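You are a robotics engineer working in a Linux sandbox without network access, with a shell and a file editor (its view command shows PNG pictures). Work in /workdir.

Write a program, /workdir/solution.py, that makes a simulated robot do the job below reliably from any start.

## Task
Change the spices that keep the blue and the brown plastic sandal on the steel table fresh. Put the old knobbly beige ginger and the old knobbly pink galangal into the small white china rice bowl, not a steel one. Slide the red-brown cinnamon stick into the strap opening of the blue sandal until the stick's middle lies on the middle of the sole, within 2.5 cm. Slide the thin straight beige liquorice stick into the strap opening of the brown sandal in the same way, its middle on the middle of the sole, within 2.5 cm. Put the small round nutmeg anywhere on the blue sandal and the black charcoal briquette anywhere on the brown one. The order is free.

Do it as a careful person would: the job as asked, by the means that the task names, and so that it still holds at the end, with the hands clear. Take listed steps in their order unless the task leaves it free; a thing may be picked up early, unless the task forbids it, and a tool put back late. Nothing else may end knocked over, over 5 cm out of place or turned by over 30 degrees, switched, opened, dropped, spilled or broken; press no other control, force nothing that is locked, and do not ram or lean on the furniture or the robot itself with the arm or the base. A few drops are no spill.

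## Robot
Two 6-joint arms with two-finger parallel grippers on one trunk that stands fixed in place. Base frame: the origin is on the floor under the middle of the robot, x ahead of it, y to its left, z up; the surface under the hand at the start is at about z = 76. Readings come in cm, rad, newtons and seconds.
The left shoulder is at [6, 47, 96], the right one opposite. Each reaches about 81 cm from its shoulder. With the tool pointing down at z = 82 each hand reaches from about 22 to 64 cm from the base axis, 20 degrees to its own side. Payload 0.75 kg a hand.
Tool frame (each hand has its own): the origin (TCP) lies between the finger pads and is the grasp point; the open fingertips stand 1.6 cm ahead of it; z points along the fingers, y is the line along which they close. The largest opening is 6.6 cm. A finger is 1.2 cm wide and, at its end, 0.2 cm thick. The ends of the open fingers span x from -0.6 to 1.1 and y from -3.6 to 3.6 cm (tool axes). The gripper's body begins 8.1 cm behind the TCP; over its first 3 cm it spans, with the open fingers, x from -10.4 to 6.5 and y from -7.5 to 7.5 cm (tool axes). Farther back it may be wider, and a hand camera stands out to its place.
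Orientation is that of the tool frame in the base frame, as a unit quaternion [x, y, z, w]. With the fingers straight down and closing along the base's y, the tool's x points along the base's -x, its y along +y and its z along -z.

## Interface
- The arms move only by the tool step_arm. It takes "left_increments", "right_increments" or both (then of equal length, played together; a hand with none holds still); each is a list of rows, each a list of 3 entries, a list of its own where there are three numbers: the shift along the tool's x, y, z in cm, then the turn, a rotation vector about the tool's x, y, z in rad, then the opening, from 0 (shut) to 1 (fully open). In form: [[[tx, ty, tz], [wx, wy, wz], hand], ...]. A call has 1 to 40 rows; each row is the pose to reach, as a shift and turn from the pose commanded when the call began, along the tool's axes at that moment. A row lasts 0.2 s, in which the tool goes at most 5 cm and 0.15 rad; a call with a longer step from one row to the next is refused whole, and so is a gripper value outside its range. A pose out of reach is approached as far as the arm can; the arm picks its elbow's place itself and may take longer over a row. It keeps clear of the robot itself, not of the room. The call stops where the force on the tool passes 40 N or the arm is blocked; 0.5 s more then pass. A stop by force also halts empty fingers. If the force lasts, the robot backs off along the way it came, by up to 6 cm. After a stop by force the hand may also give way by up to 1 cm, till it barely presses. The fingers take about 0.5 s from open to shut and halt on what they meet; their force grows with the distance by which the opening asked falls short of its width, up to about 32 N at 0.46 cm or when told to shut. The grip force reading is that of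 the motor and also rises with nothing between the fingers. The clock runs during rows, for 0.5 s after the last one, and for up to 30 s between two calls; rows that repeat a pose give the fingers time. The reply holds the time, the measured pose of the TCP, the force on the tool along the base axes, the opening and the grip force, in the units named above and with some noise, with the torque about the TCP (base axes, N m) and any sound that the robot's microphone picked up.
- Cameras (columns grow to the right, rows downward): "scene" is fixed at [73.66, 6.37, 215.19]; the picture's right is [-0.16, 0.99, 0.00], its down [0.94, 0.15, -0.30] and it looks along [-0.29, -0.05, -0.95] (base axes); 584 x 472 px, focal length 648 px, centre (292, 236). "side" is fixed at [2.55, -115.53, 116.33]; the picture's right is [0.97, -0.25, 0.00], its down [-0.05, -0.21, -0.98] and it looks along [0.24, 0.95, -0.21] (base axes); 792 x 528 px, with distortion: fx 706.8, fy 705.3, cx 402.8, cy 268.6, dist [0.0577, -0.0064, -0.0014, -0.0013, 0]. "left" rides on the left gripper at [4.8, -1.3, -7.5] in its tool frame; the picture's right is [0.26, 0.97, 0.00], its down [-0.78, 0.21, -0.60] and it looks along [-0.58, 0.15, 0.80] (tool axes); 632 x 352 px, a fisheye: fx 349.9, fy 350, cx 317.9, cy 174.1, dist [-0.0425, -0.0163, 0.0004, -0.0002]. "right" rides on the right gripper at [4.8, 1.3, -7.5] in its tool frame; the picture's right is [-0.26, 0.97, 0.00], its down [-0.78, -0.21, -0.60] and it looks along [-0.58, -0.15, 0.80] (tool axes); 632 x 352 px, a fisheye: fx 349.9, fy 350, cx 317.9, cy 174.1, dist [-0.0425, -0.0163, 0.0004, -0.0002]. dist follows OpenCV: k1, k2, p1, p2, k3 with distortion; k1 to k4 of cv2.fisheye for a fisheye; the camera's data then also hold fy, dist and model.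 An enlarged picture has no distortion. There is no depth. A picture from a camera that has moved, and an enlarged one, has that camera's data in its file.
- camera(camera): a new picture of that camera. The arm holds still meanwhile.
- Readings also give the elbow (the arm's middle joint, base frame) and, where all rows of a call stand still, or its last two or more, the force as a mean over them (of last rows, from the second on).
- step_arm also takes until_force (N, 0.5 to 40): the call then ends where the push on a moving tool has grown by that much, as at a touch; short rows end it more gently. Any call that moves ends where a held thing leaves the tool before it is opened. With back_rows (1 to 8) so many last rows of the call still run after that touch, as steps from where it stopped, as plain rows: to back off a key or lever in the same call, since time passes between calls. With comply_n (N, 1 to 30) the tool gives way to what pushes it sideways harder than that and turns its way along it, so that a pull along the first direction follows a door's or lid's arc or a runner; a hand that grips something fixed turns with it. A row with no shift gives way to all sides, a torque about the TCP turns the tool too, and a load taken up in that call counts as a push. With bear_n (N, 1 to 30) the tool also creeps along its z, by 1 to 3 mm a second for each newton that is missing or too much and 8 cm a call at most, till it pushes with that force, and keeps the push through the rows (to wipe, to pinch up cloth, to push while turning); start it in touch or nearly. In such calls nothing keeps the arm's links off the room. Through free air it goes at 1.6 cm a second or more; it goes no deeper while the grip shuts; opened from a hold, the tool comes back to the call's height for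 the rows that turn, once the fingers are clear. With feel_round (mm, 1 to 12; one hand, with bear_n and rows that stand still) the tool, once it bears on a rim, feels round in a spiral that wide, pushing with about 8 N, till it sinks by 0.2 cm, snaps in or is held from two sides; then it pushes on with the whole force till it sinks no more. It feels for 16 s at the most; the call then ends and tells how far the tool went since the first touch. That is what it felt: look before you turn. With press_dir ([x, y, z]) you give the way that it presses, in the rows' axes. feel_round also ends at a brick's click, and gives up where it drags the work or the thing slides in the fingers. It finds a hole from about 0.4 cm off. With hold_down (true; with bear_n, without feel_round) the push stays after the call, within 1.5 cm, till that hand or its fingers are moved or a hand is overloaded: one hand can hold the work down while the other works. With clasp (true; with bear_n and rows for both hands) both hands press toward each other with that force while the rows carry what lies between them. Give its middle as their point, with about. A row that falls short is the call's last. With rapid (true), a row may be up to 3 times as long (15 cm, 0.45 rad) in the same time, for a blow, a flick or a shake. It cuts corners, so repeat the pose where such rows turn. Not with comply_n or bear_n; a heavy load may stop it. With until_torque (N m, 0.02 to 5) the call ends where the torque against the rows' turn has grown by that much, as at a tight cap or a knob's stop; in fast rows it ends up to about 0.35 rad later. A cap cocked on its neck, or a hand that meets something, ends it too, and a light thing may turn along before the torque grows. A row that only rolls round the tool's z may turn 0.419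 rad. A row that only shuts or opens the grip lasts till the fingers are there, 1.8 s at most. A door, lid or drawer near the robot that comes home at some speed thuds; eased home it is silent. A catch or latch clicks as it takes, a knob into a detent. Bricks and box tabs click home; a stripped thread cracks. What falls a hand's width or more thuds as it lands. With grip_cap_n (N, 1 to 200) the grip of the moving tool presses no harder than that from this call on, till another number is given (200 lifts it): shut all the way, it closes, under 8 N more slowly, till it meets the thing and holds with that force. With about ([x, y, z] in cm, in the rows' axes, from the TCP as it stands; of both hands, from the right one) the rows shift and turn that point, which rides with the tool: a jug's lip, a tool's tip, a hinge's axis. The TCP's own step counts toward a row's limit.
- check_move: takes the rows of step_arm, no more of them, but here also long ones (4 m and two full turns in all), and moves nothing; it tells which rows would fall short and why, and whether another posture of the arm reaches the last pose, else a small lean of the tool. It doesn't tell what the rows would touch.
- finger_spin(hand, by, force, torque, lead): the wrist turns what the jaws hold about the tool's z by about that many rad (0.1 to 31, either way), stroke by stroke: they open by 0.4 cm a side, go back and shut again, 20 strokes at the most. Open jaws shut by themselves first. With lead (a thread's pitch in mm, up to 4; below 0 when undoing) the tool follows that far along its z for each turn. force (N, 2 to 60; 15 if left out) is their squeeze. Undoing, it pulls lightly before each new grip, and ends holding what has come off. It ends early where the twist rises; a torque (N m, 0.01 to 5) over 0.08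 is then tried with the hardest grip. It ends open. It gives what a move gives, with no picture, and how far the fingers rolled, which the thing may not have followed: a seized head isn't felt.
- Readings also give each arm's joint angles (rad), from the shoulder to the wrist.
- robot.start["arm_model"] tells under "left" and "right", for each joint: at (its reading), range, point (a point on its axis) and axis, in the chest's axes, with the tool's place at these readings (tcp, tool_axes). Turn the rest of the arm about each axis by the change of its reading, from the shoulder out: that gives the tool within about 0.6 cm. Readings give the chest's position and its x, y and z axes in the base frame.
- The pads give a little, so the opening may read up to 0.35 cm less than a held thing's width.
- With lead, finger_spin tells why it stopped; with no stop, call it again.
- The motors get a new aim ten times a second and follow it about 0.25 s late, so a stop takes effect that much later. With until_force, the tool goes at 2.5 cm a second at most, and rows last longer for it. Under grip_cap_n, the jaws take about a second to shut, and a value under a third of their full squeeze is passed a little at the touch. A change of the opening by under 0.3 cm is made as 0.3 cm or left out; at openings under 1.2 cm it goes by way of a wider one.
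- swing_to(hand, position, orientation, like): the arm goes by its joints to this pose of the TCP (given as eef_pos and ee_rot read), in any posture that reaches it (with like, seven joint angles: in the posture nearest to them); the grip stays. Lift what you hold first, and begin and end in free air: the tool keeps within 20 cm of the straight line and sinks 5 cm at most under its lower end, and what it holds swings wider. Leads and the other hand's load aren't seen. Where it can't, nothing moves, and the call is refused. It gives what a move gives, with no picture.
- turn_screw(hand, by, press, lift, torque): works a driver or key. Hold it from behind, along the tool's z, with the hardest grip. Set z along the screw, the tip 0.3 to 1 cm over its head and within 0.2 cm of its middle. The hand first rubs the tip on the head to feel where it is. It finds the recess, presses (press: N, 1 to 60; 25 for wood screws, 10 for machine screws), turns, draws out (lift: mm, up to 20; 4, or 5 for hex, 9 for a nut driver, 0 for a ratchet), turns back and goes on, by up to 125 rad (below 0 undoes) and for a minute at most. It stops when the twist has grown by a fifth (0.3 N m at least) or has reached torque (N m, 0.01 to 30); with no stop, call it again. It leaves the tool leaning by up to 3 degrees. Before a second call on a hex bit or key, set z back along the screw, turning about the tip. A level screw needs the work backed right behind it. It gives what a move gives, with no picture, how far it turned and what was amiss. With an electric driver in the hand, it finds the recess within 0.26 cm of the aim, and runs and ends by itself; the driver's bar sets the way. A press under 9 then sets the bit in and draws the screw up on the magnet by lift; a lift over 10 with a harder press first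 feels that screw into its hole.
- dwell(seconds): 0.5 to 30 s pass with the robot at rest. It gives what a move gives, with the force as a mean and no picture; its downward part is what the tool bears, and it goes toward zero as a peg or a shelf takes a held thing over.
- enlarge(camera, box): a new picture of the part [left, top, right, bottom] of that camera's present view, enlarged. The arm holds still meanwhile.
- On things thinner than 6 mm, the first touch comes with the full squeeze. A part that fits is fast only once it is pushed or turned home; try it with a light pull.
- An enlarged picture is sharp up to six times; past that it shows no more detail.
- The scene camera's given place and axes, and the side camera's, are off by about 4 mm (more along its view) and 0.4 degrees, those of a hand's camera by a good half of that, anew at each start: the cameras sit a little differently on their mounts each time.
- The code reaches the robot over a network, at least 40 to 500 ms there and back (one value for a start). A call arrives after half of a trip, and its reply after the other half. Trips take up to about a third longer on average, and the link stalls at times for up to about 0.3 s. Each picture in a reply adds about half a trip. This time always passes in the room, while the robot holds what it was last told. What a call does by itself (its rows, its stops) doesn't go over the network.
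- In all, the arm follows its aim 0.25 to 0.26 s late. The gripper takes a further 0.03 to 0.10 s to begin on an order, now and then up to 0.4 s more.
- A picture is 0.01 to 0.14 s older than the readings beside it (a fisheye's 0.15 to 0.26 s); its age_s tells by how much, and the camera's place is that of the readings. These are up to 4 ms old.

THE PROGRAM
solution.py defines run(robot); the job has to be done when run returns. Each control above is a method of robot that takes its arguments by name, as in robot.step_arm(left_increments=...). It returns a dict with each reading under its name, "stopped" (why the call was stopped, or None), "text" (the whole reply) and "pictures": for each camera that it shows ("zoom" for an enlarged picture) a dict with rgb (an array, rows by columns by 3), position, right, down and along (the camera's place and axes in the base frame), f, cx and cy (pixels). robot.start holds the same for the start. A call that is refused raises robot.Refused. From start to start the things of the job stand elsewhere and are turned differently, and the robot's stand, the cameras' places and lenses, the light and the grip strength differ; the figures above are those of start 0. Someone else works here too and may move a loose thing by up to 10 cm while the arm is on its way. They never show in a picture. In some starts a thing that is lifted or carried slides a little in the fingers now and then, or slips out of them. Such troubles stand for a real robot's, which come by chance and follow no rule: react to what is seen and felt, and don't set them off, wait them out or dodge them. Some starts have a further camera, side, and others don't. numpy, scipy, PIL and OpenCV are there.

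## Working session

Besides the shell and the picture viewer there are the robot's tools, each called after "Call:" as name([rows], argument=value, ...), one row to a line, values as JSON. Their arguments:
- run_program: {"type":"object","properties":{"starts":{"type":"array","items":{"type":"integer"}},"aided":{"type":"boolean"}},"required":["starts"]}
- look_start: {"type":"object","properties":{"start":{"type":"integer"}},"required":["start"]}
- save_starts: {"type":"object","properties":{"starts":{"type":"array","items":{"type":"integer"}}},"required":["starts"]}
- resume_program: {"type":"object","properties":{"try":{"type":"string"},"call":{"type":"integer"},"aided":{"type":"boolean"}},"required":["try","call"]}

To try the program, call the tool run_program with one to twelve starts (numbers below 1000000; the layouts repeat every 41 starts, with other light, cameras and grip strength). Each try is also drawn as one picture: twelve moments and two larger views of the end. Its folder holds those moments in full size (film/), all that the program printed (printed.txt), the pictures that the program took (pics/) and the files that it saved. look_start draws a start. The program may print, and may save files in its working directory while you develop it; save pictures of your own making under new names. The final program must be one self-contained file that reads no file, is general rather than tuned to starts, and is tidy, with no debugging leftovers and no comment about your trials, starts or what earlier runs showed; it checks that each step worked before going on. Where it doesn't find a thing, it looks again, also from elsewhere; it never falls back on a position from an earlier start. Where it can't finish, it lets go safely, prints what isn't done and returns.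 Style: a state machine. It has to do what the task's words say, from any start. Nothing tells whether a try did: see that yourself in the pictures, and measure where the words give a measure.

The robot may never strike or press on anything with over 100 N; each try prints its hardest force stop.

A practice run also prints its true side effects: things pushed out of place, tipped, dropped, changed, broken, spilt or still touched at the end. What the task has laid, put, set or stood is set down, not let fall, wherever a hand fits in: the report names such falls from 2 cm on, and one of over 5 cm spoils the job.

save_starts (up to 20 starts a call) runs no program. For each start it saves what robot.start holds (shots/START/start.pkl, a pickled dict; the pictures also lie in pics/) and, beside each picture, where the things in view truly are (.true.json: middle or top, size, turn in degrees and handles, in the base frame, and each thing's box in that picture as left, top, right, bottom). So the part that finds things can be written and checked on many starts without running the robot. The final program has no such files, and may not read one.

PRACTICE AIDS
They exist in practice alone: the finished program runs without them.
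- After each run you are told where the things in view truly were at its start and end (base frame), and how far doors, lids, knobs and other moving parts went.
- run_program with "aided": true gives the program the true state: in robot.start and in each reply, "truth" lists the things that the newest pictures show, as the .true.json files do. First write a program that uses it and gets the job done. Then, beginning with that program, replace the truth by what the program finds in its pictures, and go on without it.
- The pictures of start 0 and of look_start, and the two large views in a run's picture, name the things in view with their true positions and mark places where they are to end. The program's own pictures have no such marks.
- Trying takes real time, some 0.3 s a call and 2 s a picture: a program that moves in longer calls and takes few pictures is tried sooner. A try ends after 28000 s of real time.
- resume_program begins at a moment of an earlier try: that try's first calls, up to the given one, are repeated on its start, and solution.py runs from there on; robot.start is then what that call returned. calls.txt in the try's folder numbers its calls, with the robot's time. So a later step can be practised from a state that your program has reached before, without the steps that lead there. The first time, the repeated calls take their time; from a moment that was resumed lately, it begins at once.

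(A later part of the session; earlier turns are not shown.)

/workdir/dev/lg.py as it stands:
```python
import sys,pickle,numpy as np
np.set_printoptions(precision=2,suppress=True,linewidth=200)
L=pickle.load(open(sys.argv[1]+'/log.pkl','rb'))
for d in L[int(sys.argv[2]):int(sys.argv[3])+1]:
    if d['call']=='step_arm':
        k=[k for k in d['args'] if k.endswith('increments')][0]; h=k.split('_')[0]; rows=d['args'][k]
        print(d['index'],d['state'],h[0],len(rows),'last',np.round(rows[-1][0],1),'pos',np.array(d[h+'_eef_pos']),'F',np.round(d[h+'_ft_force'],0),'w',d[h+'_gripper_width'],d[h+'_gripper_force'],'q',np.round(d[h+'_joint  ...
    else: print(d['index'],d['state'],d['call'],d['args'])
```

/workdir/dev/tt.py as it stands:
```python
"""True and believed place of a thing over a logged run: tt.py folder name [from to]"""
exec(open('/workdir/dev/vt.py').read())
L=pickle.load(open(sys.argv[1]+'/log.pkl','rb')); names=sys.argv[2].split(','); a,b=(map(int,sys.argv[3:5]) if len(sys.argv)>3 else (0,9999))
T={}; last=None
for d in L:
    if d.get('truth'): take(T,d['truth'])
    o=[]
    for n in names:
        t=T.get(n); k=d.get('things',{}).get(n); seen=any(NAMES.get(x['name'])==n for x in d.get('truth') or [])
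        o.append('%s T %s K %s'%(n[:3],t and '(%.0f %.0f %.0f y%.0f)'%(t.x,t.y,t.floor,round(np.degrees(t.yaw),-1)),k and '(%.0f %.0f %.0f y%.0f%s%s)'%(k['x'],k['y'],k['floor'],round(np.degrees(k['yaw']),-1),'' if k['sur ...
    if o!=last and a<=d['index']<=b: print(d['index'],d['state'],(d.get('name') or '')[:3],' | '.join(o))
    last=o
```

Call:
run_program(starts=[1367,1312,1313,1314,1315,1319,1320,1322], aided=true)

```text
start 1367: the program ran to its end; ended at 504 s after 221 calls; force stops 0; side effects: none; picture: runs/036_start1367/film.png
truly, at the start (base frame, cm): ginger piece middle [66.9, -12.1, 78.8], turned -10.0 degrees; green-flowered rice bowl middle [34.3, 27.8, 78.8], turned 113.0 degrees; galangal piece middle [57.6, 10.5, 78.9], turned -168.0 degrees; cinnamon piece middle [38.2, -4.6, 76.5], turned -180.0 degrees; plastic sandal middle [59.8, -10.9, 79.0], turned 170.0 degrees; liquorice piece middle [32.1, 7.5, 76.5], turned 180.0 degrees; plastic sandal middle [64.6, 12.3, 79.0], turned 12.0 degrees; nutmeg middle [42.9, -10.7, 76.9], turned 170.0 degrees; charcoal briquette middle [39.1, 15.0, 80.5], turned -113.0 degrees; coconut grater burr middle [54.4, -80.0, 97.0], turned to 0.0 degrees (shut 0.0, open 360.0); steel bowl middle [51.9, -80.0, 79.1], turned 90.0 degrees; coconut half middle [49.4, -57.0, 78.5], turned 90.0 degrees; sugar cane press wheel middle [61.4, 30.0, 103.4], turned to 0.0 degrees (shut 0.0, open 360.0); ice shaver wheel middle [58.4, -42.4, 116.0], turned to 0.0 degrees (shut 0.0, open 360.0); sugar cane press upper roller middle [61.4, 43.0, 105.5], turned to 0.0 degrees (shut 0.0, open 360.0); coconut grater middle [69.9, -80.0, 92.0], turned -90.0 degrees
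truly, at the end (base frame, cm): ginger piece middle [33.6, 28.0, 79.8], turned 53.0 degrees; green-flowered rice bowl middle [34.3, 27.8, 78.8], turned 114.0 degrees; galangal piece middle [34.6, 27.9, 77.7], turned -29.0 degrees; cinnamon piece middle [57.8, -10.8, 78.3], turned 179.0 degrees; plastic sandal middle [57.5, -10.8, 79.0], turned 172.0 degrees; liquorice piece middle [65.0, 12.8, 78.3], turned -156.0 degrees; plastic sandal middle [64.5, 12.6, 79.0], turned 12.0 degrees; nutmeg middle [48.3, -9.5, 78.7], turned 153.0 degrees; charcoal briquette middle [56.3, 10.9, 82.3], turned -159.0 degrees; glass mug middle [51.6, 43.0, 82.2], turned -180.0 degrees; ice shaver wheel middle [58.4, -42.4, 116.0], turned to 0.0 degrees (shut 0.0, open 360.0); ice shaver spiked plate middle [58.4, -29.0, 106.5], turned to 0.0 degrees (shut 0.0, open 360.0); sugar cane press upper roller middle [61.4, 43.0, 105.5], turned to 0.0 degrees (shut 0.0, open 360.0); sugar cane press lower roller middle [61.4, 43.0, 96.8], turned to -0.0 degrees (shut 0.0, open 360.0); coconut half middle [49.4, -57.0, 78.5], turned 90.0 degrees; sugar cane press wheel middle [61.4, 30.0, 103.4], turned to 0.0 degrees (shut 0.0, open 360.0)
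truly, parts that move: coconut grater burr turns from 0 (shut) to 360 (open) degrees: 0 at the start, 0 to 0 on the way, 0 at the end; sugar cane press wheel turns from 0 (shut) to 360 (open) degrees: 0 at the start, 0 to 0 on the way, 0 at the end; ice shaver wheel turns from 0 (shut) to 360 (open) degrees: 0 at the start, 0 to 0 on the way, 0 at the end; sugar cane press upper roller turns from 0 (shut) to 360 (open) degrees: 0 at the start, 0 to 0 on the way, 0 at the end; sugar cane press lower roller turns from 0 (shut) to 360 (open) degrees: -0 at the start, -0 to -0 on the way, -0 at the end; ice shaver spiked plate turns from 0 (shut) to 360 (open) degrees: 0 at the start, 0 to 0 on the way, 0 at the end; ice shaver clamp slides from 0 (shut) to 85 (open) mm: 0 at the start, 0 to 0 on the way, 0 at the end
all six things are in place

start 1312: the program ran to its end; ended at 448 s after 192 calls; force stops 0; side effects: none; picture: runs/036_start1312/film.png
truly, at the start (base frame, cm): ginger piece middle [52.1, -12.3, 78.8], turned 163.0 degrees; green-flowered rice bowl middle [34.5, 23.1, 78.8], turned 46.0 degrees; galangal piece middle [44.0, 3.7, 78.9], turned 180.0 degrees; cinnamon piece middle [34.4, -23.7, 76.5], turned -180.0 degrees; plastic sandal middle [59.0, -14.4, 79.0], turned -17.0 degrees; liquorice piece middle [30.7, 4.8, 76.5], turned 180.0 degrees; plastic sandal middle [51.3, 4.0, 79.0], turned 0.0 degrees; nutmeg middle [27.5, -2.4, 76.9], turned -127.0 degrees; charcoal briquette middle [51.2, 17.1, 80.5], turned 88.0 degrees; ice shaver spiked plate middle [58.4, -39.0, 106.5], turned to 0.0 degrees (shut 0.0, open 360.0); ice shaver clamp middle [58.4, -39.0, 119.4], slid to 0.0 (shut 0.0, open 8.5); green-flowered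 soup bowl middle [56.9, -39.0, 81.1], turned 90.0 degrees; sugar cane press wheel middle [61.4, 20.0, 103.4], turned to 0.0 degrees (shut 0.0, open 360.0); ice shaver wheel middle [58.4, -52.4, 116.0], turned to 0.0 degrees (shut 0.0, open 360.0); sugar cane press upper roller middle [61.4, 33.0, 105.5], turned to 0.0 degrees (shut 0.0, open 360.0); sugar cane press lower roller middle [61.4, 33.0, 96.8], turned to -0.0 degrees (shut 0.0, open 360.0)
truly, at the end (base frame, cm): ginger piece middle [35.6, 22.7, 79.7], turned 43.0 degrees; green-flowered rice bowl middle [34.5, 23.1, 78.8], turned 46.0 degrees; galangal piece middle [34.8, 23.6, 77.7], turned 94.0 degrees; cinnamon piece middle [59.3, -14.4, 78.3], turned -17.0 degrees; plastic sandal middle [58.8, -14.6, 79.0], turned -16.0 degrees; liquorice piece middle [52.1, 4.4, 78.3], turned 1.0 degrees; plastic sandal middle [51.3, 4.0, 79.0], turned 0.0 degrees; nutmeg middle [51.1, -12.3, 78.7], turned 9.0 degrees; charcoal briquette middle [42.8, 4.8, 82.3], turned 54.0 degrees; ice shaver spiked plate middle [58.4, -39.0, 106.5], turned to 0.0 degrees (shut 0.0, open 360.0); glass mug middle [51.6, 33.0, 82.2], turned -180.0 degrees; ice shaver wheel middle [58.4, -52.4, 116.0], turned to 0.0 degrees (shut 0.0, open 360.0); ice shaver clamp middle [58.4, -39.0, 119.4], slid to 0.0 (shut 0.0, open 8.5); sugar cane press upper roller middle [61.4, 33.0, 105.5], turned to 0.0 degrees (shut 0.0, open 360.0); sugar cane press lower roller middle [61.4, 33.0, 96.8], turned to -0.0 degrees (shut 0.0, open 360.0); green-flowered soup bowl middle [56.9, -39.0, 81.1], turned 90.0 degrees
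truly, parts that move: ice shaver spiked plate turns from 0 (shut) to 360 (open) degrees: 0 at the start, 0 to 0 on the way, 0 at the end; ice shaver clamp slides from 0 (shut) to 85 (open) mm: 0 at the start, 0 to 0 on the way, 0 at the end; sugar cane press wheel turns from 0 (shut) to 360 (open) degrees: 0 at the start, 0 to 0 on the way, 0 at the end; ice shaver wheel turns from 0 (shut) to 360 (open) degrees: 0 at the start, 0 to 0 on the way, 0 at the end; sugar cane press upper roller turns from 0 (shut) to 360 (open) degrees: 0 at the start, 0 to 0 on the way, 0 at the end; sugar cane press lower roller turns from 0 (shut) to 360 (open) degrees: -0 at the start, -0 to -0 on the way, -0 at the end
all six things are in place

start 1313: the program ran to its end; ended at 398 s after 161 calls; force stops 0; side effects: none; picture: runs/036_start1313/film.png
truly, at the start (base frame, cm): ginger piece middle [38.7, -2.8, 78.8], turned -180.0 degrees; green-flowered rice bowl middle [42.2, 27.7, 78.8], turned 0.0 degrees; galangal piece middle [44.0, 13.7, 78.9], turned 180.0 degrees; cinnamon piece middle [37.6, -13.4, 76.5], turned -180.0 degrees; plastic sandal middle [46.0, -2.8, 79.0], turned 0.0 degrees; liquorice piece middle [36.4, 6.2, 76.5], turned 180.0 degrees; plastic sandal middle [51.3, 14.0, 79.0], turned 0.0 degrees; nutmeg middle [30.1, -18.9, 76.9], turned 79.0 degrees; charcoal briquette middle [53.9, 23.7, 80.5], turned 117.0 degrees; sugar cane press wheel middle [61.4, 30.0, 103.4], turned to 0.0 degrees (shut 0.0, open 360.0); ice shaver spiked plate middle [58.4, -29.0, 106.5], turned to 0.0 degrees (shut 0.0, open 360.0); sugar cane press upper roller middle [61.4, 43.0, 105.5], turned to 0.0 degrees (shut 0.0, open 360.0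); sugar cane press lower roller middle [61.4, 43.0, 96.8], turned to -0.0 degrees (shut 0.0, open 360.0); ice shaver clamp middle [58.4, -29.0, 119.4], slid to 0.0 (shut 0.0, open 8.5); glass mug middle [51.6, 43.0, 82.2], turned -180.0 degrees; green-flowered soup bowl middle [56.9, -29.0, 81.1], turned 90.0 degrees
truly, at the end (base frame, cm): ginger piece middle [43.7, 27.4, 79.1], turned -117.0 degrees; green-flowered rice bowl middle [42.2, 27.7, 78.8], turned 0.0 degrees; galangal piece middle [42.2, 28.0, 77.8], turned -120.0 degrees; cinnamon piece middle [45.7, -2.9, 78.3], turned 178.0 degrees; plastic sandal middle [46.0, -2.7, 79.0], turned 0.0 degrees; liquorice piece middle [51.6, 14.0, 78.3], turned -178.0 degrees; plastic sandal middle [51.3, 14.0, 79.0], turned 0.0 degrees; nutmeg middle [38.0, -2.7, 78.7], turned 78.0 degrees; charcoal briquette middle [42.6, 14.2, 82.3], turned 58.0 degrees; glass mug middle [51.6, 43.0, 82.2], turned -180.0 degrees; ice shaver wheel middle [58.4, -42.4, 116.0], turned to 0.0 degrees (shut 0.0, open 360.0); ice shaver spiked plate middle [58.4, -29.0, 106.5], turned to 0.0 degrees (shut 0.0, open 360.0); sugar cane press upper roller middle [61.4, 43.0, 105.5], turned to 0.0 degrees (shut 0.0, open 360.0); sugar cane press lower roller middle [61.4, 43.0, 96.8], turned to -0.0 degrees (shut 0.0, open 360.0); coconut half middle [49.4, -57.0, 78.5], turned 90.0 degrees; sugar cane press wheel middle [61.4, 30.0, 103.4], turned to 0.0 degrees (shut 0.0, open 360.0)
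truly, parts that move: sugar cane press wheel turns from 0 (shut) to 360 (open) degrees: 0 at the start, 0 to 0 on the way, 0 at the end; ice shaver spiked plate turns from 0 (shut) to 360 (open) degrees: 0 at the start, 0 to 0 on the way, 0 at the end; sugar cane press upper roller turns from 0 (shut) to 360 (open) degrees: 0 at the start, 0 to 0 on the way, 0 at the end; sugar cane press lower roller turns from 0 (shut) to 360 (open) degrees: -0 at the start, -0 to -0 on the way, -0 at the end; ice shaver clamp slides from 0 (shut) to 85 (open) mm: 0 at the start, 0 to 0 on the way, 0 at the end; ice shaver wheel turns from 0 (shut) to 360 (open) degrees: 0 at the start, 0 to 0 on the way, 0 at the end
all six things are in place

start 1314: the program ran to its end; ended at 548 s after 236 calls; force stops 0; side effects: none; picture: runs/036_start1314/film.png
truly, at the start (base frame, cm): ginger piece middle [45.2, -4.6, 78.8], turned 179.0 degrees; green-flowered rice bowl middle [37.8, 28.2, 78.8], turned 119.0 degrees; galangal piece middle [54.3, 13.3, 78.9], turned -171.0 degrees; cinnamon piece middle [42.6, -13.0, 76.5], turned -180.0 degrees; plastic sandal middle [52.4, -4.8, 79.0], turned -1.0 degrees; liquorice piece middle [30.4, -4.1, 76.5], turned 180.0 degrees; plastic sandal middle [61.4, 14.7, 79.0], turned 9.0 degrees; nutmeg middle [30.2, 8.6, 76.9], turned -33.0 degrees; charcoal briquette middle [43.7, 13.4, 80.5], turned 96.0 degrees; ice shaver spiked plate middle [58.4, -29.0, 106.5], turned to 0.0 degrees (shut 0.0, open 360.0); sugar cane press wheel middle [61.4, 30.0, 103.4], turned to 0.0 degrees (shut 0.0, open 360.0); green-flowered soup bowl middle [56.9, -29.0, 81.1], turned 90.0 degrees; sugar cane press upper roller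 middle [61.4, 43.0, 105.5], turned to 0.0 degrees (shut 0.0, open 360.0); sugar cane press lower roller middle [61.4, 43.0, 96.8], turned to -0.0 degrees (shut 0.0, open 360.0); glass mug middle [51.6, 43.0, 82.2], turned -180.0 degrees
truly, at the end (base frame, cm): ginger piece middle [37.4, 27.7, 79.8], turned -126.0 degrees; green-flowered rice bowl middle [37.8, 28.2, 78.8], turned 119.0 degrees; galangal piece middle [38.1, 28.5, 77.8], turned 24.0 degrees; cinnamon piece middle [52.9, -4.6, 78.3], turned 177.0 degrees; plastic sandal middle [52.3, -4.9, 79.0], turned -1.0 degrees; liquorice piece middle [61.6, 15.0, 78.3], turned -161.0 degrees; plastic sandal middle [61.3, 15.0, 79.0], turned 8.0 degrees; nutmeg middle [44.0, -5.2, 78.7], turned 90.0 degrees; charcoal briquette middle [52.7, 13.9, 82.3], turned 97.0 degrees; glass mug middle [51.6, 43.0, 82.2], turned -180.0 degrees; ice shaver wheel middle [58.4, -42.4, 116.0], turned to 0.0 degrees (shut 0.0, open 360.0); sugar cane press upper roller middle [61.4, 43.0, 105.5], turned to 0.0 degrees (shut 0.0, open 360.0); sugar cane press lower roller middle [61.4, 43.0, 96.8], turned to -0.0 degrees (shut 0.0, open 360.0); sugar cane press wheel middle [61.4, 30.0, 103.4], turned to 0.0 degrees (shut 0.0, open 360.0); green-flowered soup bowl middle [56.9, -29.0, 81.1], turned 90.0 degrees
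truly, parts that move: ice shaver spiked plate turns from 0 (shut) to 360 (open) degrees: 0 at the start, 0 to 0 on the way, 0 at the end; sugar cane press wheel turns from 0 (shut) to 360 (open) degrees: 0 at the start, 0 to 0 on the way, 0 at the end; sugar cane press upper roller turns from 0 (shut) to 360 (open) degrees: 0 at the start, 0 to 0 on the way, 0 at the end; sugar cane press lower roller turns from 0 (shut) to 360 (open) degrees: -0 at the start, -0 to -0 on the way, -0 at the end; ice shaver wheel turns from 0 (shut) to 360 (open) degrees: 0 at the start, 0 to 0 on the way, 0 at the end
carry interrupted: stopped in row 9 (left hand): the held thing left the tool; the commanded pose is now the measured one
all six things are in place

start 1315: the program ran to its end; ended at 444 s after 202 calls; force stops 0; side effects: none; picture: runs/036_start1315/film.png
truly, at the start (base frame, cm): ginger piece middle [49.0, -13.0, 78.8], turned 180.0 degrees; green-flowered rice bowl middle [41.4, 23.6, 78.8], turned 55.0 degrees; galangal piece middle [54.3, 3.0, 78.9], turned -1.0 degrees; cinnamon piece middle [46.9, -22.4, 76.5], turned -180.0 degrees; plastic sandal middle [56.3, -13.0, 79.0], turned 0.0 degrees; liquorice piece middle [37.4, -4.9, 76.5], turned 180.0 degrees; plastic sandal middle [47.1, 2.8, 79.0], turned 179.0 degrees; nutmeg middle [34.7, -25.4, 76.9], turned 37.0 degrees; charcoal briquette middle [57.8, 15.2, 80.5], turned -154.0 degrees; ice shaver spiked plate middle [63.4, -39.0, 106.5], turned to 0.0 degrees (shut 0.0, open 360.0); sugar cane press wheel middle [66.4, 20.0, 103.4], turned to 0.0 degrees (shut 0.0, open 360.0); ice shaver clamp middle [63.4, -39.0, 119.4], slid to 0.0 (shut 0.0, open 8.5); green-flowered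 soup bowl middle [61.9, -39.0, 81.1], turned 90.0 degrees
truly, at the end (base frame, cm): ginger piece middle [40.4, 24.6, 78.9], turned -141.0 degrees; green-flowered rice bowl middle [41.4, 23.6, 78.8], turned 55.0 degrees; galangal piece middle [41.4, 23.2, 77.8], turned 37.0 degrees; cinnamon piece middle [56.9, -13.2, 78.3], turned 180.0 degrees; plastic sandal middle [56.2, -13.0, 79.0], turned 0.0 degrees; liquorice piece middle [47.8, 3.0, 78.3], turned -3.0 degrees; plastic sandal middle [47.1, 2.8, 79.0], turned 179.0 degrees; nutmeg middle [47.9, -12.5, 78.7], turned 141.0 degrees; charcoal briquette middle [55.5, 2.7, 82.3], turned 176.0 degrees; glass mug middle [56.6, 33.0, 82.2], turned -180.0 degrees; sugar cane press upper roller middle [66.4, 33.0, 105.5], turned to 0.0 degrees (shut 0.0, open 360.0); sugar cane press lower roller middle [66.4, 33.0, 96.8], turned to -0.0 degrees (shut 0.0, open 360.0); green-flowered soup bowl middle [61.9, -39.0, 81.1], turned 90.0 degrees
truly, parts that move: ice shaver spiked plate turns from 0 (shut) to 360 (open) degrees: 0 at the start, 0 to 0 on the way, 0 at the end; sugar cane press wheel turns from 0 (shut) to 360 (open) degrees: 0 at the start, 0 to 0 on the way, 0 at the end; ice shaver clamp slides from 0 (shut) to 85 (open) mm: 0 at the start, 0 to 0 on the way, 0 at the end; sugar cane press upper roller turns from 0 (shut) to 360 (open) degrees: 0 at the start, 0 to 0 on the way, 0 at the end; sugar cane press lower roller turns from 0 (shut) to 360 (open) degrees: -0 at the start, -0 to -0 on the way, -0 at the end; ice shaver wheel turns from 0 (shut) to 360 (open) degrees: 0 at the start, 0 to 0 on the way, 0 at the end
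all six things are in place

start 1319: the program ran to its end; ended at 422 s after 183 calls; force stops 0; side effects: none; picture: runs/036_start1319/film.png
truly, at the start (base frame, cm): ginger piece middle [44.0, -13.0, 78.8], turned -180.0 degrees; green-flowered rice bowl middle [37.3, 33.0, 78.8], turned -152.0 degrees; galangal piece middle [44.0, 3.7, 78.9], turned -180.0 degrees; cinnamon piece middle [37.1, -34.6, 76.5], turned -180.0 degrees; plastic sandal middle [51.3, -13.0, 79.0], turned 0.0 degrees; liquorice piece middle [32.9, -9.7, 76.5], turned -180.0 degrees; plastic sandal middle [51.2, 4.0, 79.0], turned 0.0 degrees; nutmeg middle [37.6, -3.7, 76.9], turned 165.0 degrees; charcoal briquette middle [54.2, 14.9, 80.5], turned 49.0 degrees; sugar cane press wheel middle [61.4, 20.1, 103.4], turned to 0.0 degrees (shut 0.0, open 360.0); sugar cane press upper roller middle [61.4, 33.0, 105.5], turned to 0.0 degrees (shut 0.0, open 360.0); ice shaver spiked plate middle [58.4, -39.0, 106.5], turned to 0.0 degrees (shut 0.0, open 360.0); sugar cane press lower roller middle [61.4, 33.0, 96.8], turned to -0.0 degrees (shut 0.0, open 360.0); ice shaver clamp middle [58.4, -39.0, 119.4], slid to 0.0 (shut 0.0, open 8.5); glass mug middle [51.6, 33.0, 82.2], turned -180.0 degrees
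truly, at the end (base frame, cm): ginger piece middle [36.4, 32.9, 79.9], turned -116.0 degrees; green-flowered rice bowl middle [37.2, 33.0, 78.8], turned -153.0 degrees; galangal piece middle [37.5, 33.2, 77.8], turned -166.0 degrees; cinnamon piece middle [51.6, -13.4, 78.3], turned 178.0 degrees; plastic sandal middle [51.2, -13.4, 79.0], turned 2.0 degrees; liquorice piece middle [51.1, 4.3, 78.3], turned -2.0 degrees; plastic sandal middle [51.2, 3.8, 79.0], turned 1.0 degrees; nutmeg middle [43.9, -13.6, 78.7], turned -12.0 degrees; charcoal briquette middle [42.6, 4.5, 82.3], turned 1.0 degrees; ice shaver spiked plate middle [58.4, -39.0, 106.5], turned to 0.0 degrees (shut 0.0, open 360.0); glass mug middle [51.6, 33.0, 82.2], turned -180.0 degrees; ice shaver wheel middle [58.4, -52.4, 116.0], turned to 0.0 degrees (shut 0.0, open 360.0); ice shaver clamp middle [58.4, -39.0, 119.4], slid to 0.0 (shut 0.0, open 8.5); sugar cane press upper roller middle [61.4, 33.0, 105.5], turned to 0.0 degrees (shut 0.0, open 360.0); sugar cane press lower roller middle [61.4, 33.0, 96.8], turned to -0.0 degrees (shut 0.0, open 360.0); green-flowered soup bowl middle [56.9, -39.0, 81.1], turned 90.0 degrees
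truly, parts that move: sugar cane press wheel turns from 0 (shut) to 360 (open) degrees: 0 at the start, 0 to 0 on the way, 0 at the end; sugar cane press upper roller turns from 0 (shut) to 360 (open) degrees: 0 at the start, 0 to 0 on the way, 0 at the end; ice shaver spiked plate turns from 0 (shut) to 360 (open) degrees: 0 at the start, 0 to 0 on the way, 0 at the end; sugar cane press lower roller turns from 0 (shut) to 360 (open) degrees: -0 at the start, -0 to -0 on the way, -0 at the end; ice shaver clamp slides from 0 (shut) to 85 (open) mm: 0 at the start, 0 to 0 on the way, 0 at the end; ice shaver wheel turns from 0 (shut) to 360 (open) degrees: 0 at the start, 0 to 0 on the way, 0 at the end
all six things are in place

start 1320: the program ran to its end; ended at 415 s after 179 calls; force stops 0; side effects: none; picture: runs/036_start1320/film.png
truly, at the start (base frame, cm): ginger piece middle [49.3, -30.5, 78.8], turned -162.0 degrees; green-flowered rice bowl middle [36.0, 9.2, 78.8], turned -85.0 degrees; galangal piece middle [45.7, -7.1, 78.9], turned -180.0 degrees; cinnamon piece middle [39.6, -46.8, 76.5], turned -180.0 degrees; plastic sandal middle [56.2, -28.3, 79.0], turned 18.0 degrees; liquorice piece middle [40.6, -16.0, 76.5], turned 180.0 degrees; plastic sandal middle [53.0, -6.7, 79.0], turned 0.0 degrees; nutmeg middle [33.6, -24.6, 76.9], turned 30.0 degrees; charcoal briquette middle [52.0, 3.0, 80.5], turned 109.0 degrees; sugar cane press wheel middle [66.4, 10.0, 103.4], turned to 0.0 degrees (shut 0.0, open 360.0); sugar cane press upper roller middle [66.4, 23.0, 105.5], turned to 0.0 degrees (shut 0.0, open 360.0); glass mug middle [56.6, 23.0, 82.2], turned -180.0 degrees; sugar cane press lower roller middle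 [66.4, 23.0, 96.8], turned to -0.0 degrees (shut 0.0, open 360.0); ice shaver clamp middle [63.4, -49.0, 119.4], slid to 0.0 (shut 0.0, open 8.5); ice shaver spiked plate middle [63.4, -49.0, 106.5], turned to 0.0 degrees (shut 0.0, open 360.0)
truly, at the end (base frame, cm): ginger piece middle [34.8, 10.2, 79.2], turned 51.0 degrees; green-flowered rice bowl middle [36.0, 9.2, 78.8], turned -85.0 degrees; galangal piece middle [36.4, 9.2, 77.7], turned -121.0 degrees; cinnamon piece middle [56.5, -28.4, 78.3], turned -161.0 degrees; plastic sandal middle [56.3, -28.4, 79.0], turned 18.0 degrees; liquorice piece middle [53.2, -6.6, 78.3], turned -1.0 degrees; plastic sandal middle [52.9, -6.7, 79.0], turned 0.0 degrees; nutmeg middle [48.6, -31.0, 78.7], turned 29.0 degrees; charcoal briquette middle [44.1, -6.2, 82.3], turned 98.0 degrees; ice shaver spiked plate middle [63.4, -49.0, 106.5], turned to 0.0 degrees (shut 0.0, open 360.0); ice shaver clamp middle [63.4, -49.0, 119.4], slid to 0.0 (shut 0.0, open 8.5); green-flowered soup bowl middle [61.9, -49.0, 81.1], turned 90.0 degrees; glass mug middle [56.6, 23.0, 82.2], turned -180.0 degrees
truly, parts that move: sugar cane press wheel turns from 0 (shut) to 360 (open) degrees: 0 at the start, 0 to 0 on the way, 0 at the end; sugar cane press upper roller turns from 0 (shut) to 360 (open) degrees: 0 at the start, 0 to 0 on the way, 0 at the end; sugar cane press lower roller turns from 0 (shut) to 360 (open) degrees: -0 at the start, -0 to -0 on the way, -0 at the end; ice shaver clamp slides from 0 (shut) to 85 (open) mm: 0 at the start, 0 to 0 on the way, 0 at the end; ice shaver spiked plate turns from 0 (shut) to 360 (open) degrees: 0 at the start, 0 to 0 on the way, 0 at the end; ice shaver wheel turns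 from 0 (shut) to 360 (open) degrees: 0 at the start, 0 to 0 on the way, 0 at the end
all six things are in place

start 1322: the program ran to its end; ended at 523 s after 234 calls; force stops 0; side effects: none; picture: runs/036_start1322/film.png
truly, at the start (base frame, cm): ginger piece middle [52.3, -8.4, 78.8], turned -171.0 degrees; green-flowered rice bowl middle [37.0, 27.9, 78.8], turned 97.0 degrees; galangal piece middle [57.2, 8.9, 78.9], turned -116.0 degrees; cinnamon piece middle [36.5, -20.6, 76.5], turned -180.0 degrees; plastic sandal middle [59.4, -7.3, 79.0], turned 9.0 degrees; liquorice piece middle [29.8, -4.4, 76.5], turned 180.0 degrees; plastic sandal middle [60.1, 15.5, 79.0], turned 64.0 degrees; nutmeg middle [28.3, -9.0, 76.9], turned -138.0 degrees; charcoal briquette middle [40.8, 13.1, 80.5], turned -169.0 degrees; ice shaver spiked plate middle [58.4, -29.0, 106.5], turned to 0.0 degrees (shut 0.0, open 360.0); sugar cane press wheel middle [61.4, 30.0, 103.4], turned to 0.0 degrees (shut 0.0, open 360.0); green-flowered soup bowl middle [56.9, -29.0, 81.1], turned 90.0 degrees; ice shaver clamp middle [58.4, -29.0, 119.4], slid to 0.0 (shut 0.0, open 8.5); sugar cane press upper roller middle [61.4, 43.0, 105.5], turned to 0.0 degrees (shut 0.0, open 360.0); sugar cane press lower roller middle [61.4, 43.0, 96.8], turned to -0.0 degrees (shut 0.0, open 360.0); ice shaver wheel middle [58.4, -42.4, 116.0], turned to 0.0 degrees (shut 0.0, open 360.0)
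truly, at the end (base frame, cm): ginger piece middle [38.3, 27.0, 79.5], turned -135.0 degrees; green-flowered rice bowl middle [37.0, 27.9, 78.8], turned 98.0 degrees; galangal piece middle [36.8, 28.7, 77.9], turned -46.0 degrees; cinnamon piece middle [59.6, -7.9, 78.3], turned 8.0 degrees; plastic sandal middle [59.2, -7.7, 79.0], turned 10.0 degrees; liquorice piece middle [60.6, 15.6, 78.3], turned 69.0 degrees; plastic sandal middle [60.1, 15.5, 79.0], turned 64.0 degrees; nutmeg middle [51.3, -9.3, 78.7], turned 14.0 degrees; charcoal briquette middle [55.2, 8.6, 82.3], turned 145.0 degrees; glass mug middle [51.6, 43.0, 82.2], turned -180.0 degrees; sugar cane press upper roller middle [61.4, 43.0, 105.5], turned to 0.0 degrees (shut 0.0, open 360.0); ice shaver spiked plate middle [58.4, -29.0, 106.5], turned to 0.0 degrees (shut 0.0, open 360.0); sugar cane press lower roller middle [61.4, 43.0, 96.8], turned to -0.0 degrees (shut 0.0, open 360.0); coconut half middle [49.4, -57.0, 78.5], turned 90.0 degrees; sugar cane press wheel middle [61.4, 30.0, 103.4], turned to 0.0 degrees (shut 0.0, open 360.0); ice shaver clamp middle [58.4, -29.0, 119.4], slid to 0.0 (shut 0.0, open 8.5)
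truly, parts that move: ice shaver spiked plate turns from 0 (shut) to 360 (open) degrees: 0 at the start, 0 to 0 on the way, 0 at the end; sugar cane press wheel turns from 0 (shut) to 360 (open) degrees: 0 at the start, 0 to 0 on the way, 0 at the end; ice shaver clamp slides from 0 (shut) to 85 (open) mm: 0 at the start, 0 to 0 on the way, 0 at the end; sugar cane press upper roller turns from 0 (shut) to 360 (open) degrees: 0 at the start, 0 to 0 on the way, 0 at the end; sugar cane press lower roller turns from 0 (shut) to 360 (open) degrees: -0 at the start, -0 to -0 on the way, -0 at the end; ice shaver wheel turns from 0 (shut) to 360 (open) degrees: 0 at the start, 0 to 0 on the way, 0 at the end
all six things are in place
```

```bash
cd /workdir; cp -r src /tmp/src_036; python3 dev/sm.py runs/036_* | cut -c1-330
```

```text
036_start1312 scals | 18 gal:l1.8 aigckps | 41 gin:r4.8* aigckps | 65 gin:l0.8 aigckps | 88 liq:l0.2 aigckps | 115 cin:r0.2 aigckps | 144 nut:r0.4 aigckps | 168 cha:l1.7 aigckps | 192 cha:FINISHED 
    moved: 
    sticks [[0.8, 0.4], [0.4, 0.3]] belief [[1.0, 0.5], [0.5, 0.3]] on sole [-3.7, -3.0] bowl [0.6, 1.2]
036_start1313 scals | 19 gal:l2.8 aigckps | 41 gin:l0.8 aigckps | 63 liq:l0.1 aigckps | 87 cin:r0.1 aigckps | 112 nut:r0.0 aigckps | 137 cha:l0.4 aigckps | 161 cha:FINISHED 
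    moved: 
    sticks [[0.3, 0.0], [-0.3, -0.2]] belief [[0.5, -0.3], [0.0, -0.3]] on sole [-3.8, -3.5] bowl [0.3, 1.5]
036_start1314 scals | 19 gal:l2.0 aigckps | 48 gin:l1.2 aigckps | 75 liq:l1.3 aigs | 96 liq:l1.7 aigc!LETGOs | 115 liq:l0.7 aigckps | 149 cin:r0.2 aigckps | 176 nut:l0.2 aigckps | 207 cha:l0.0 aigckps | 236 cha:FINISHED 
    moved: 
    sticks [[0.3, -0.0], [0.6, 0.3]] belief [[0.4, -0.1], [0.9, 0.4]] on sole [-3.3, -3.6] bowl [0.4, 0.6]
036_start1315 scals | 19 gal:l3.1 aigckps | 45 gin:r5.7* aigckps | 72 gin:l1.8 aigckps | 94 liq:r3.5 aigckps | 121 cin:r0.1 aigckps | 151 nut:r0.0 aigckps | 174 cha:l2.5 aigckps | 202 cha:FINISHED 
    moved: 
    sticks [[-0.7, -0.2], [0.7, -0.2]] belief [[-0.7, -0.3], [0.7, -0.1]] on sole [-3.3, -3.7] bowl [0.4, 1.4]
036_start1319 scals | 18 gal:l5.2 aigckps | 44 gin:l5.4 aigckps | 69 liq:r1.6 aigckps | 97 cin:r0.5 aigckps | 123 nut:r0.0 aigckps | 153 cha:l1.3 aigckps | 183 cha:FINISHED 
    moved: 
    sticks [[-0.1, 0.5], [0.4, -0.0]] belief [[-0.1, 0.5], [0.6, -0.1]] on sole [-3.8, -2.9] bowl [0.4, 0.8]
036_start1320 scals | 18 gal:r2.7 aigckps | 40 gin:r1.0 aigckps | 64 liq:r0.2 aigckps | 92 cin:r0.5 aigckps | 122 nut:r0.2 aigckps | 147 cha:l0.7 aigckps | 179 cha:FINISHED 
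    moved: 
    sticks [[0.3, 0.1], [0.2, -0.1]] belief [[0.4, 0.1], [0.1, -0.1]] on sole [-3.7, -3.2] bowl [0.4, 1.6]
036_start1322 scals | 19 gal:l4.1 aigckps | 41 gin:r4.2* aigckps | 71 gin:l0.1 aigckps | 95 liq:l3.2 aigckps | 130 cin:r0.6 aigckps | 162 nut:r0.2 aigckps | 192 cha:l0.3 aigckRELOCckps | 234 cha:FINISHED 
    moved: 
    sticks [[0.3, -0.4], [0.4, -0.3]] belief [[0.5, -0.2], [0.3, -0.2]] on sole [-3.6, -2.4] bowl [0.8, 1.6]
036_start1367 scals | 18 gal:l2.2 aigckps | 45 gin:MAKE_REACHABLE REACHaiSHOVEs | 59 gin:MAKE_REACHABLE REACHaigckps | 88 gin:l0.1 aigckps | 113 liq:l2.9 aigckps | 142 cin:r5.9 aigckps | 170 nut:r2.9 aigckps | 195 cha:l0.2 aigckps | 221 cha:FINISHED 
    moved:  [55 SHOVE blu gin 2.2] [55 SHOVE blu blu 2.3]
    sticks [[0.5, 0.1], [-0.3, -0.0]] belief [[0.5, -0.1], [-0.1, 0.0]] on sole [-3.5, -3.7] bowl [0.3, 0.7]
```

```bash
cd /workdir; python3 dev/tt.py runs/036_start1314 liquorice 75 116; python3 dev/lg.py runs/036_start1314 76 112 | cut -c1-150 | grep -v camera
```

```text
82 GRASP liq liq T (30 -4 76 y180) K (31 -5 76 y0)
89 GRASP liq liq T (30 -5 76 y180) K (31 -5 76 y0)
92 WITHDRAW liq liq T (30 -5 76 y180) K (31 -5 76 y0 ?)
97 APPROACH liq liq T (30 -5 76 y180) K (31 -6 76 y-0)
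100 GRASP liq liq T (30 -5 76 y180) K (31 -6 76 y-10)
108 GRASP liq liq T (31 -6 76 y180) K (31 -6 76 y-10)
109 GRASP liq liq T (29 -5 81 y180) K (31 -6 76 y-10)
110 CARRY liq liq T (38 1 76 y-160) K (31 -6 76 y-10)
111 LET_GO liq liq T (38 1 76 y-160) K (39 -1 76 y-10 ?)
116 APPROACH liq liq T (38 1 76 y-160) K (39 1 76 y10)
76 APPROACH l 24 last [ 12.2 -18.8   0.9] pos [ 33.89  23.84 102.58] F [-9.  9. -4.] w 4.03 0.1 q [ 0.67  0.01  1.67  0.03  1.45 -0.57] 
77 APPROACH l 23 last [-24.5  -9.5  20.2] pos [32.93 -2.98 83.29] F [-14.  24.   0.] w 4.03 0.1 q [ 1.05  0.96  0.79  0.07  1.44 -2.07] 
78 APPROACH l 6 last [ 0.1  0.7 -2.9] pos [32.96 -3.43 83.99] F [ 16. -27.  -2.] w 4.03 0.0 q [ 1.06  0.95  0.77  0.07  1.44 -2.07] 
79 APPROACH l 3 last [-0.2 -0.3  1.1] pos [32.78 -3.28 83.5 ] F [ 13. -23.  -1.] w 4.03 0.1 q [ 1.06  0.95  0.79  0.07  1.42 -2.07] 
82 GRASP l 11 last [ 0.2 -0.1  7.2] pos [32.65 -3.91 78.24] F [ 2. -4.  6.] w 4.03 0.0 q [ 1.06  1.04  0.79  0.07  1.33 -2.07] 
83 GRASP l 3 last [ 0.5 -0.3  0.4] pos [32.64 -3.74 77.73] F [-12.  18.   5.] w 4.0 0.1 q [ 1.06  1.05  0.79  0.06  1.33 -2.07] 
84 GRASP l 2 last [-0.1  0.1  0.2] pos [32.66 -3.79 77.74] F [-15.  25.   8.] w 3.94 0.1 q [ 1.06  1.06  0.78  0.07  1.34 -2.07] 
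85 GRASP l 5 last [ 0.1  0.5 -1.9] pos [32.77 -3.95 77.94] F [-5.  9. -2.] w 4.03 0.0 q [ 1.06  1.06  0.77  0.07  1.34 -2.07] 
86 GRASP l 5 last [-0.2  0.4 -1.1] pos [32.83 -3.96 77.98] F [ 13. -21.  -6.] w 4.03 0.0 q [ 1.06  1.06  0.77  0.07  1.34 -2.07] 
87 GRASP l 3 last [ 0.1  0.3 -0.7] pos [32.87 -4.05 78.23] F [ 0.  0. -8.] w 4.03 0.0 q [ 1.06  1.06  0.76  0.07  1.35 -2.07] 
88 GRASP l 1 last [-0.1 -0.5  1.6] pos [32.85 -4.17 78.33] F [-7. 14. -0.] w 4.03 0.0 q [ 1.07  1.06  0.76  0.06  1.35 -2.06] 
89 GRASP l 4 last [0. 0. 0.] pos [32.93 -4.35 78.57] F [ 12. -22.   4.] w 0.0 15.6 q [ 1.07  1.05  0.76  0.06  1.34 -2.06] 
90 GRASP l 2 last [0. 0. 0.] pos [32.92 -4.4  78.93] F [-12.  22.   0.] w 4.0 0.0 q [ 1.07  1.05  0.75  0.06  1.35 -2.07] 
91 GRASP l 19 last [ 0. -0. -7.] pos [32.98 -3.75 83.87] F [-1.  0. -7.] w 4.0 0.1 q [ 1.06  0.98  0.72  0.07  1.46 -2.07] 
92 WITHDRAW l 24 last [  0.4 -28.5 -19.6] pos [ 34.13  25.03 103.85] F [11. -9.  2.] w 4.0 0.2 q [ 0.65 -0.02  1.67  0.03  1.47 -0.44] 
93 WITHDRAW l 23 last [20.7 -0.4  0.6] pos [ 23.79  43.5  102.77] F [ 3. -3.  6.] w 4.0 0.0 q [ 0.16 -0.58  2.21  0.04  1.53  1.22] 
94 WITHDRAW swing_to {'hand': 'left', 'position': [23.86461656788717, 43.356138820000794, 103.1963652853445], 'like': [0.16071672247082694, -0.5895490
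97 APPROACH l 23 last [ 39.8 -26.1  21.1] pos [27.45 -4.63 83.37] F [ 1. -3.  5.] w 4.0 0.1 q [ 1.24  0.81  1.09 -0.2   1.17  1.26] 
100 GRASP l 14 last [0.4 0.1 5.1] pos [27.76 -4.53 78.1 ] F [-1.  1.  5.] w 4.0 0.0 q [ 1.24  0.88  1.14 -0.22  1.04  1.28] 
101 GRASP l 2 last [0.1 0.1 0.2] pos [27.77 -4.32 77.88] F [-6. 16.  2.] w 4.0 0.0 q [ 1.24  0.88  1.14 -0.22  1.05  1.28] 
102 GRASP l 3 last [-0.4 -0.3 -0.5] pos [27.84 -4.35 77.91] F [-6. 13.  2.] w 4.0 0.0 q [ 1.24  0.88  1.13 -0.22  1.05  1.28] 
103 GRASP l 2 last [-0.3 -0.1 -0.5] pos [28.1  -4.31 77.95] F [-4.  9. -0.] w 4.0 0.1 q [ 1.23  0.88  1.13 -0.22  1.05  1.28] 
104 GRASP l 4 last [0.4 0.3 1.2] pos [28.16 -4.6  77.94] F [-0. -2.  4.] w 4.0 0.0 q [ 1.23  0.88  1.13 -0.22  1.04  1.28] 
105 GRASP l 2 last [0.3 0.  0.3] pos [28.17 -4.53 77.67] F [-3. 12.  6.] w 4.0 0.1 q [ 1.23  0.89  1.13 -0.22  1.03  1.28] 
106 GRASP l 2 last [ 0.1 -0.   0.2] pos [28.17 -4.54 77.67] F [-2.  9. 10.] w 4.03 1.0 q [ 1.23  0.89  1.13 -0.22  1.03  1.28] 
107 GRASP l 4 last [-0.5 -0.4 -1.5] pos [28.11 -4.66 77.86] F [-2.  8. -0.] w 4.0 0.1 q [ 1.23  0.89  1.12 -0.22  1.04  1.28] 
108 GRASP l 4 last [0. 0. 0.] pos [28.08 -4.71 77.89] F [ 1. -1.  0.] w 1.15 9.5 q [ 1.23  0.89  1.12 -0.22  1.04  1.29] 
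109 GRASP l 15 last [-0.4 -0.4 -7.1] pos [26.88 -4.47 83.32] F [ 0.  0. -8.] w 1.15 10.0 q [ 1.25  0.79  1.13 -0.21  1.15  1.27] 
110 CARRY l 22 last [-26.5  21.3   6.3] pos [38.11  0.25 87.26] F [-10.  14.  -3.] w 0.0 1.1 q [ 1.01  0.76  1.04 -0.13  1.22  1.11] stopped in row 9 
111 LET_GO l 2 last [0. 0. 0.] pos [38.08  0.21 87.25] F [ 2. -4.  0.] w 3.01 0.1 q [ 1.01  0.76  1.04 -0.12  1.22  1.11] 
112 WITHDRAW l 22 last [  8.6  43.  -20.1] pos [ 23.71  43.36 103.27] F [ 7. -3.  6.] w 3.01 0.0 q [ 0.13 -0.6   2.2   0.06  1.53  1.2 ] 
```

```bash
cd /workdir; ls; ls src dev; wc -l src/*; ls runs | tail -30
```

```text
dev
pics
runs
shots
solution.py
src
start0
view
dev:
a2.py
build.sh
ca.py
cmp.sh
col.py
data.py
e1.py
e2.py
e3.py
el.py
ex.py
explib.py
fake.py
faults.py
fb.py
fp.py
geo.py
gl.py
hard.py
hb.py
hc.py
hq.py
inhand.py
jp.py
lg.py
lim.py
m.py
mont.py
ov.py
ov2.py
ph.py
probe_self.py
pv.py
rp.py
rv.py
s20.py
sa.py
sb.py
sc.py
sh.py
sh5.py
sh6.py
shim.py
sm.py
solution_026_final.py
solution_031_final.py
sq.py
st.py
sub.py
sv.py
tp.py
truth_eyes.py
tt.py
vr.py
vt.py

src:
p1_core.py
p2_space.py
p3_plan.py
p4_hand.py
p5_sight.py
p6_eyes.py
p7_job.py
   250 src/p1_core.py
   279 src/p2_space.py
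   406 src/p3_plan.py
   198 src/p4_hand.py
   410 src/p5_sight.py
   324 src/p6_eyes.py
   461 src/p7_job.py
  2328 total
027_start1029
027_start1038
028_start36
030_start1236
030_start1239
030_start1242
030_start1266
030_start1267
031_start1235
031_start1246
031_start1252
031_start1256
031_start1264
031_start1285
032_start1235
032_start1256
033_start5
034_start1235
035_start1235
035_start1317
035_start1318
035_start1324
036_start1312
036_start1313
036_start1314
036_start1315
036_start1319
036_start1320
036_start1322
036_start1367
```

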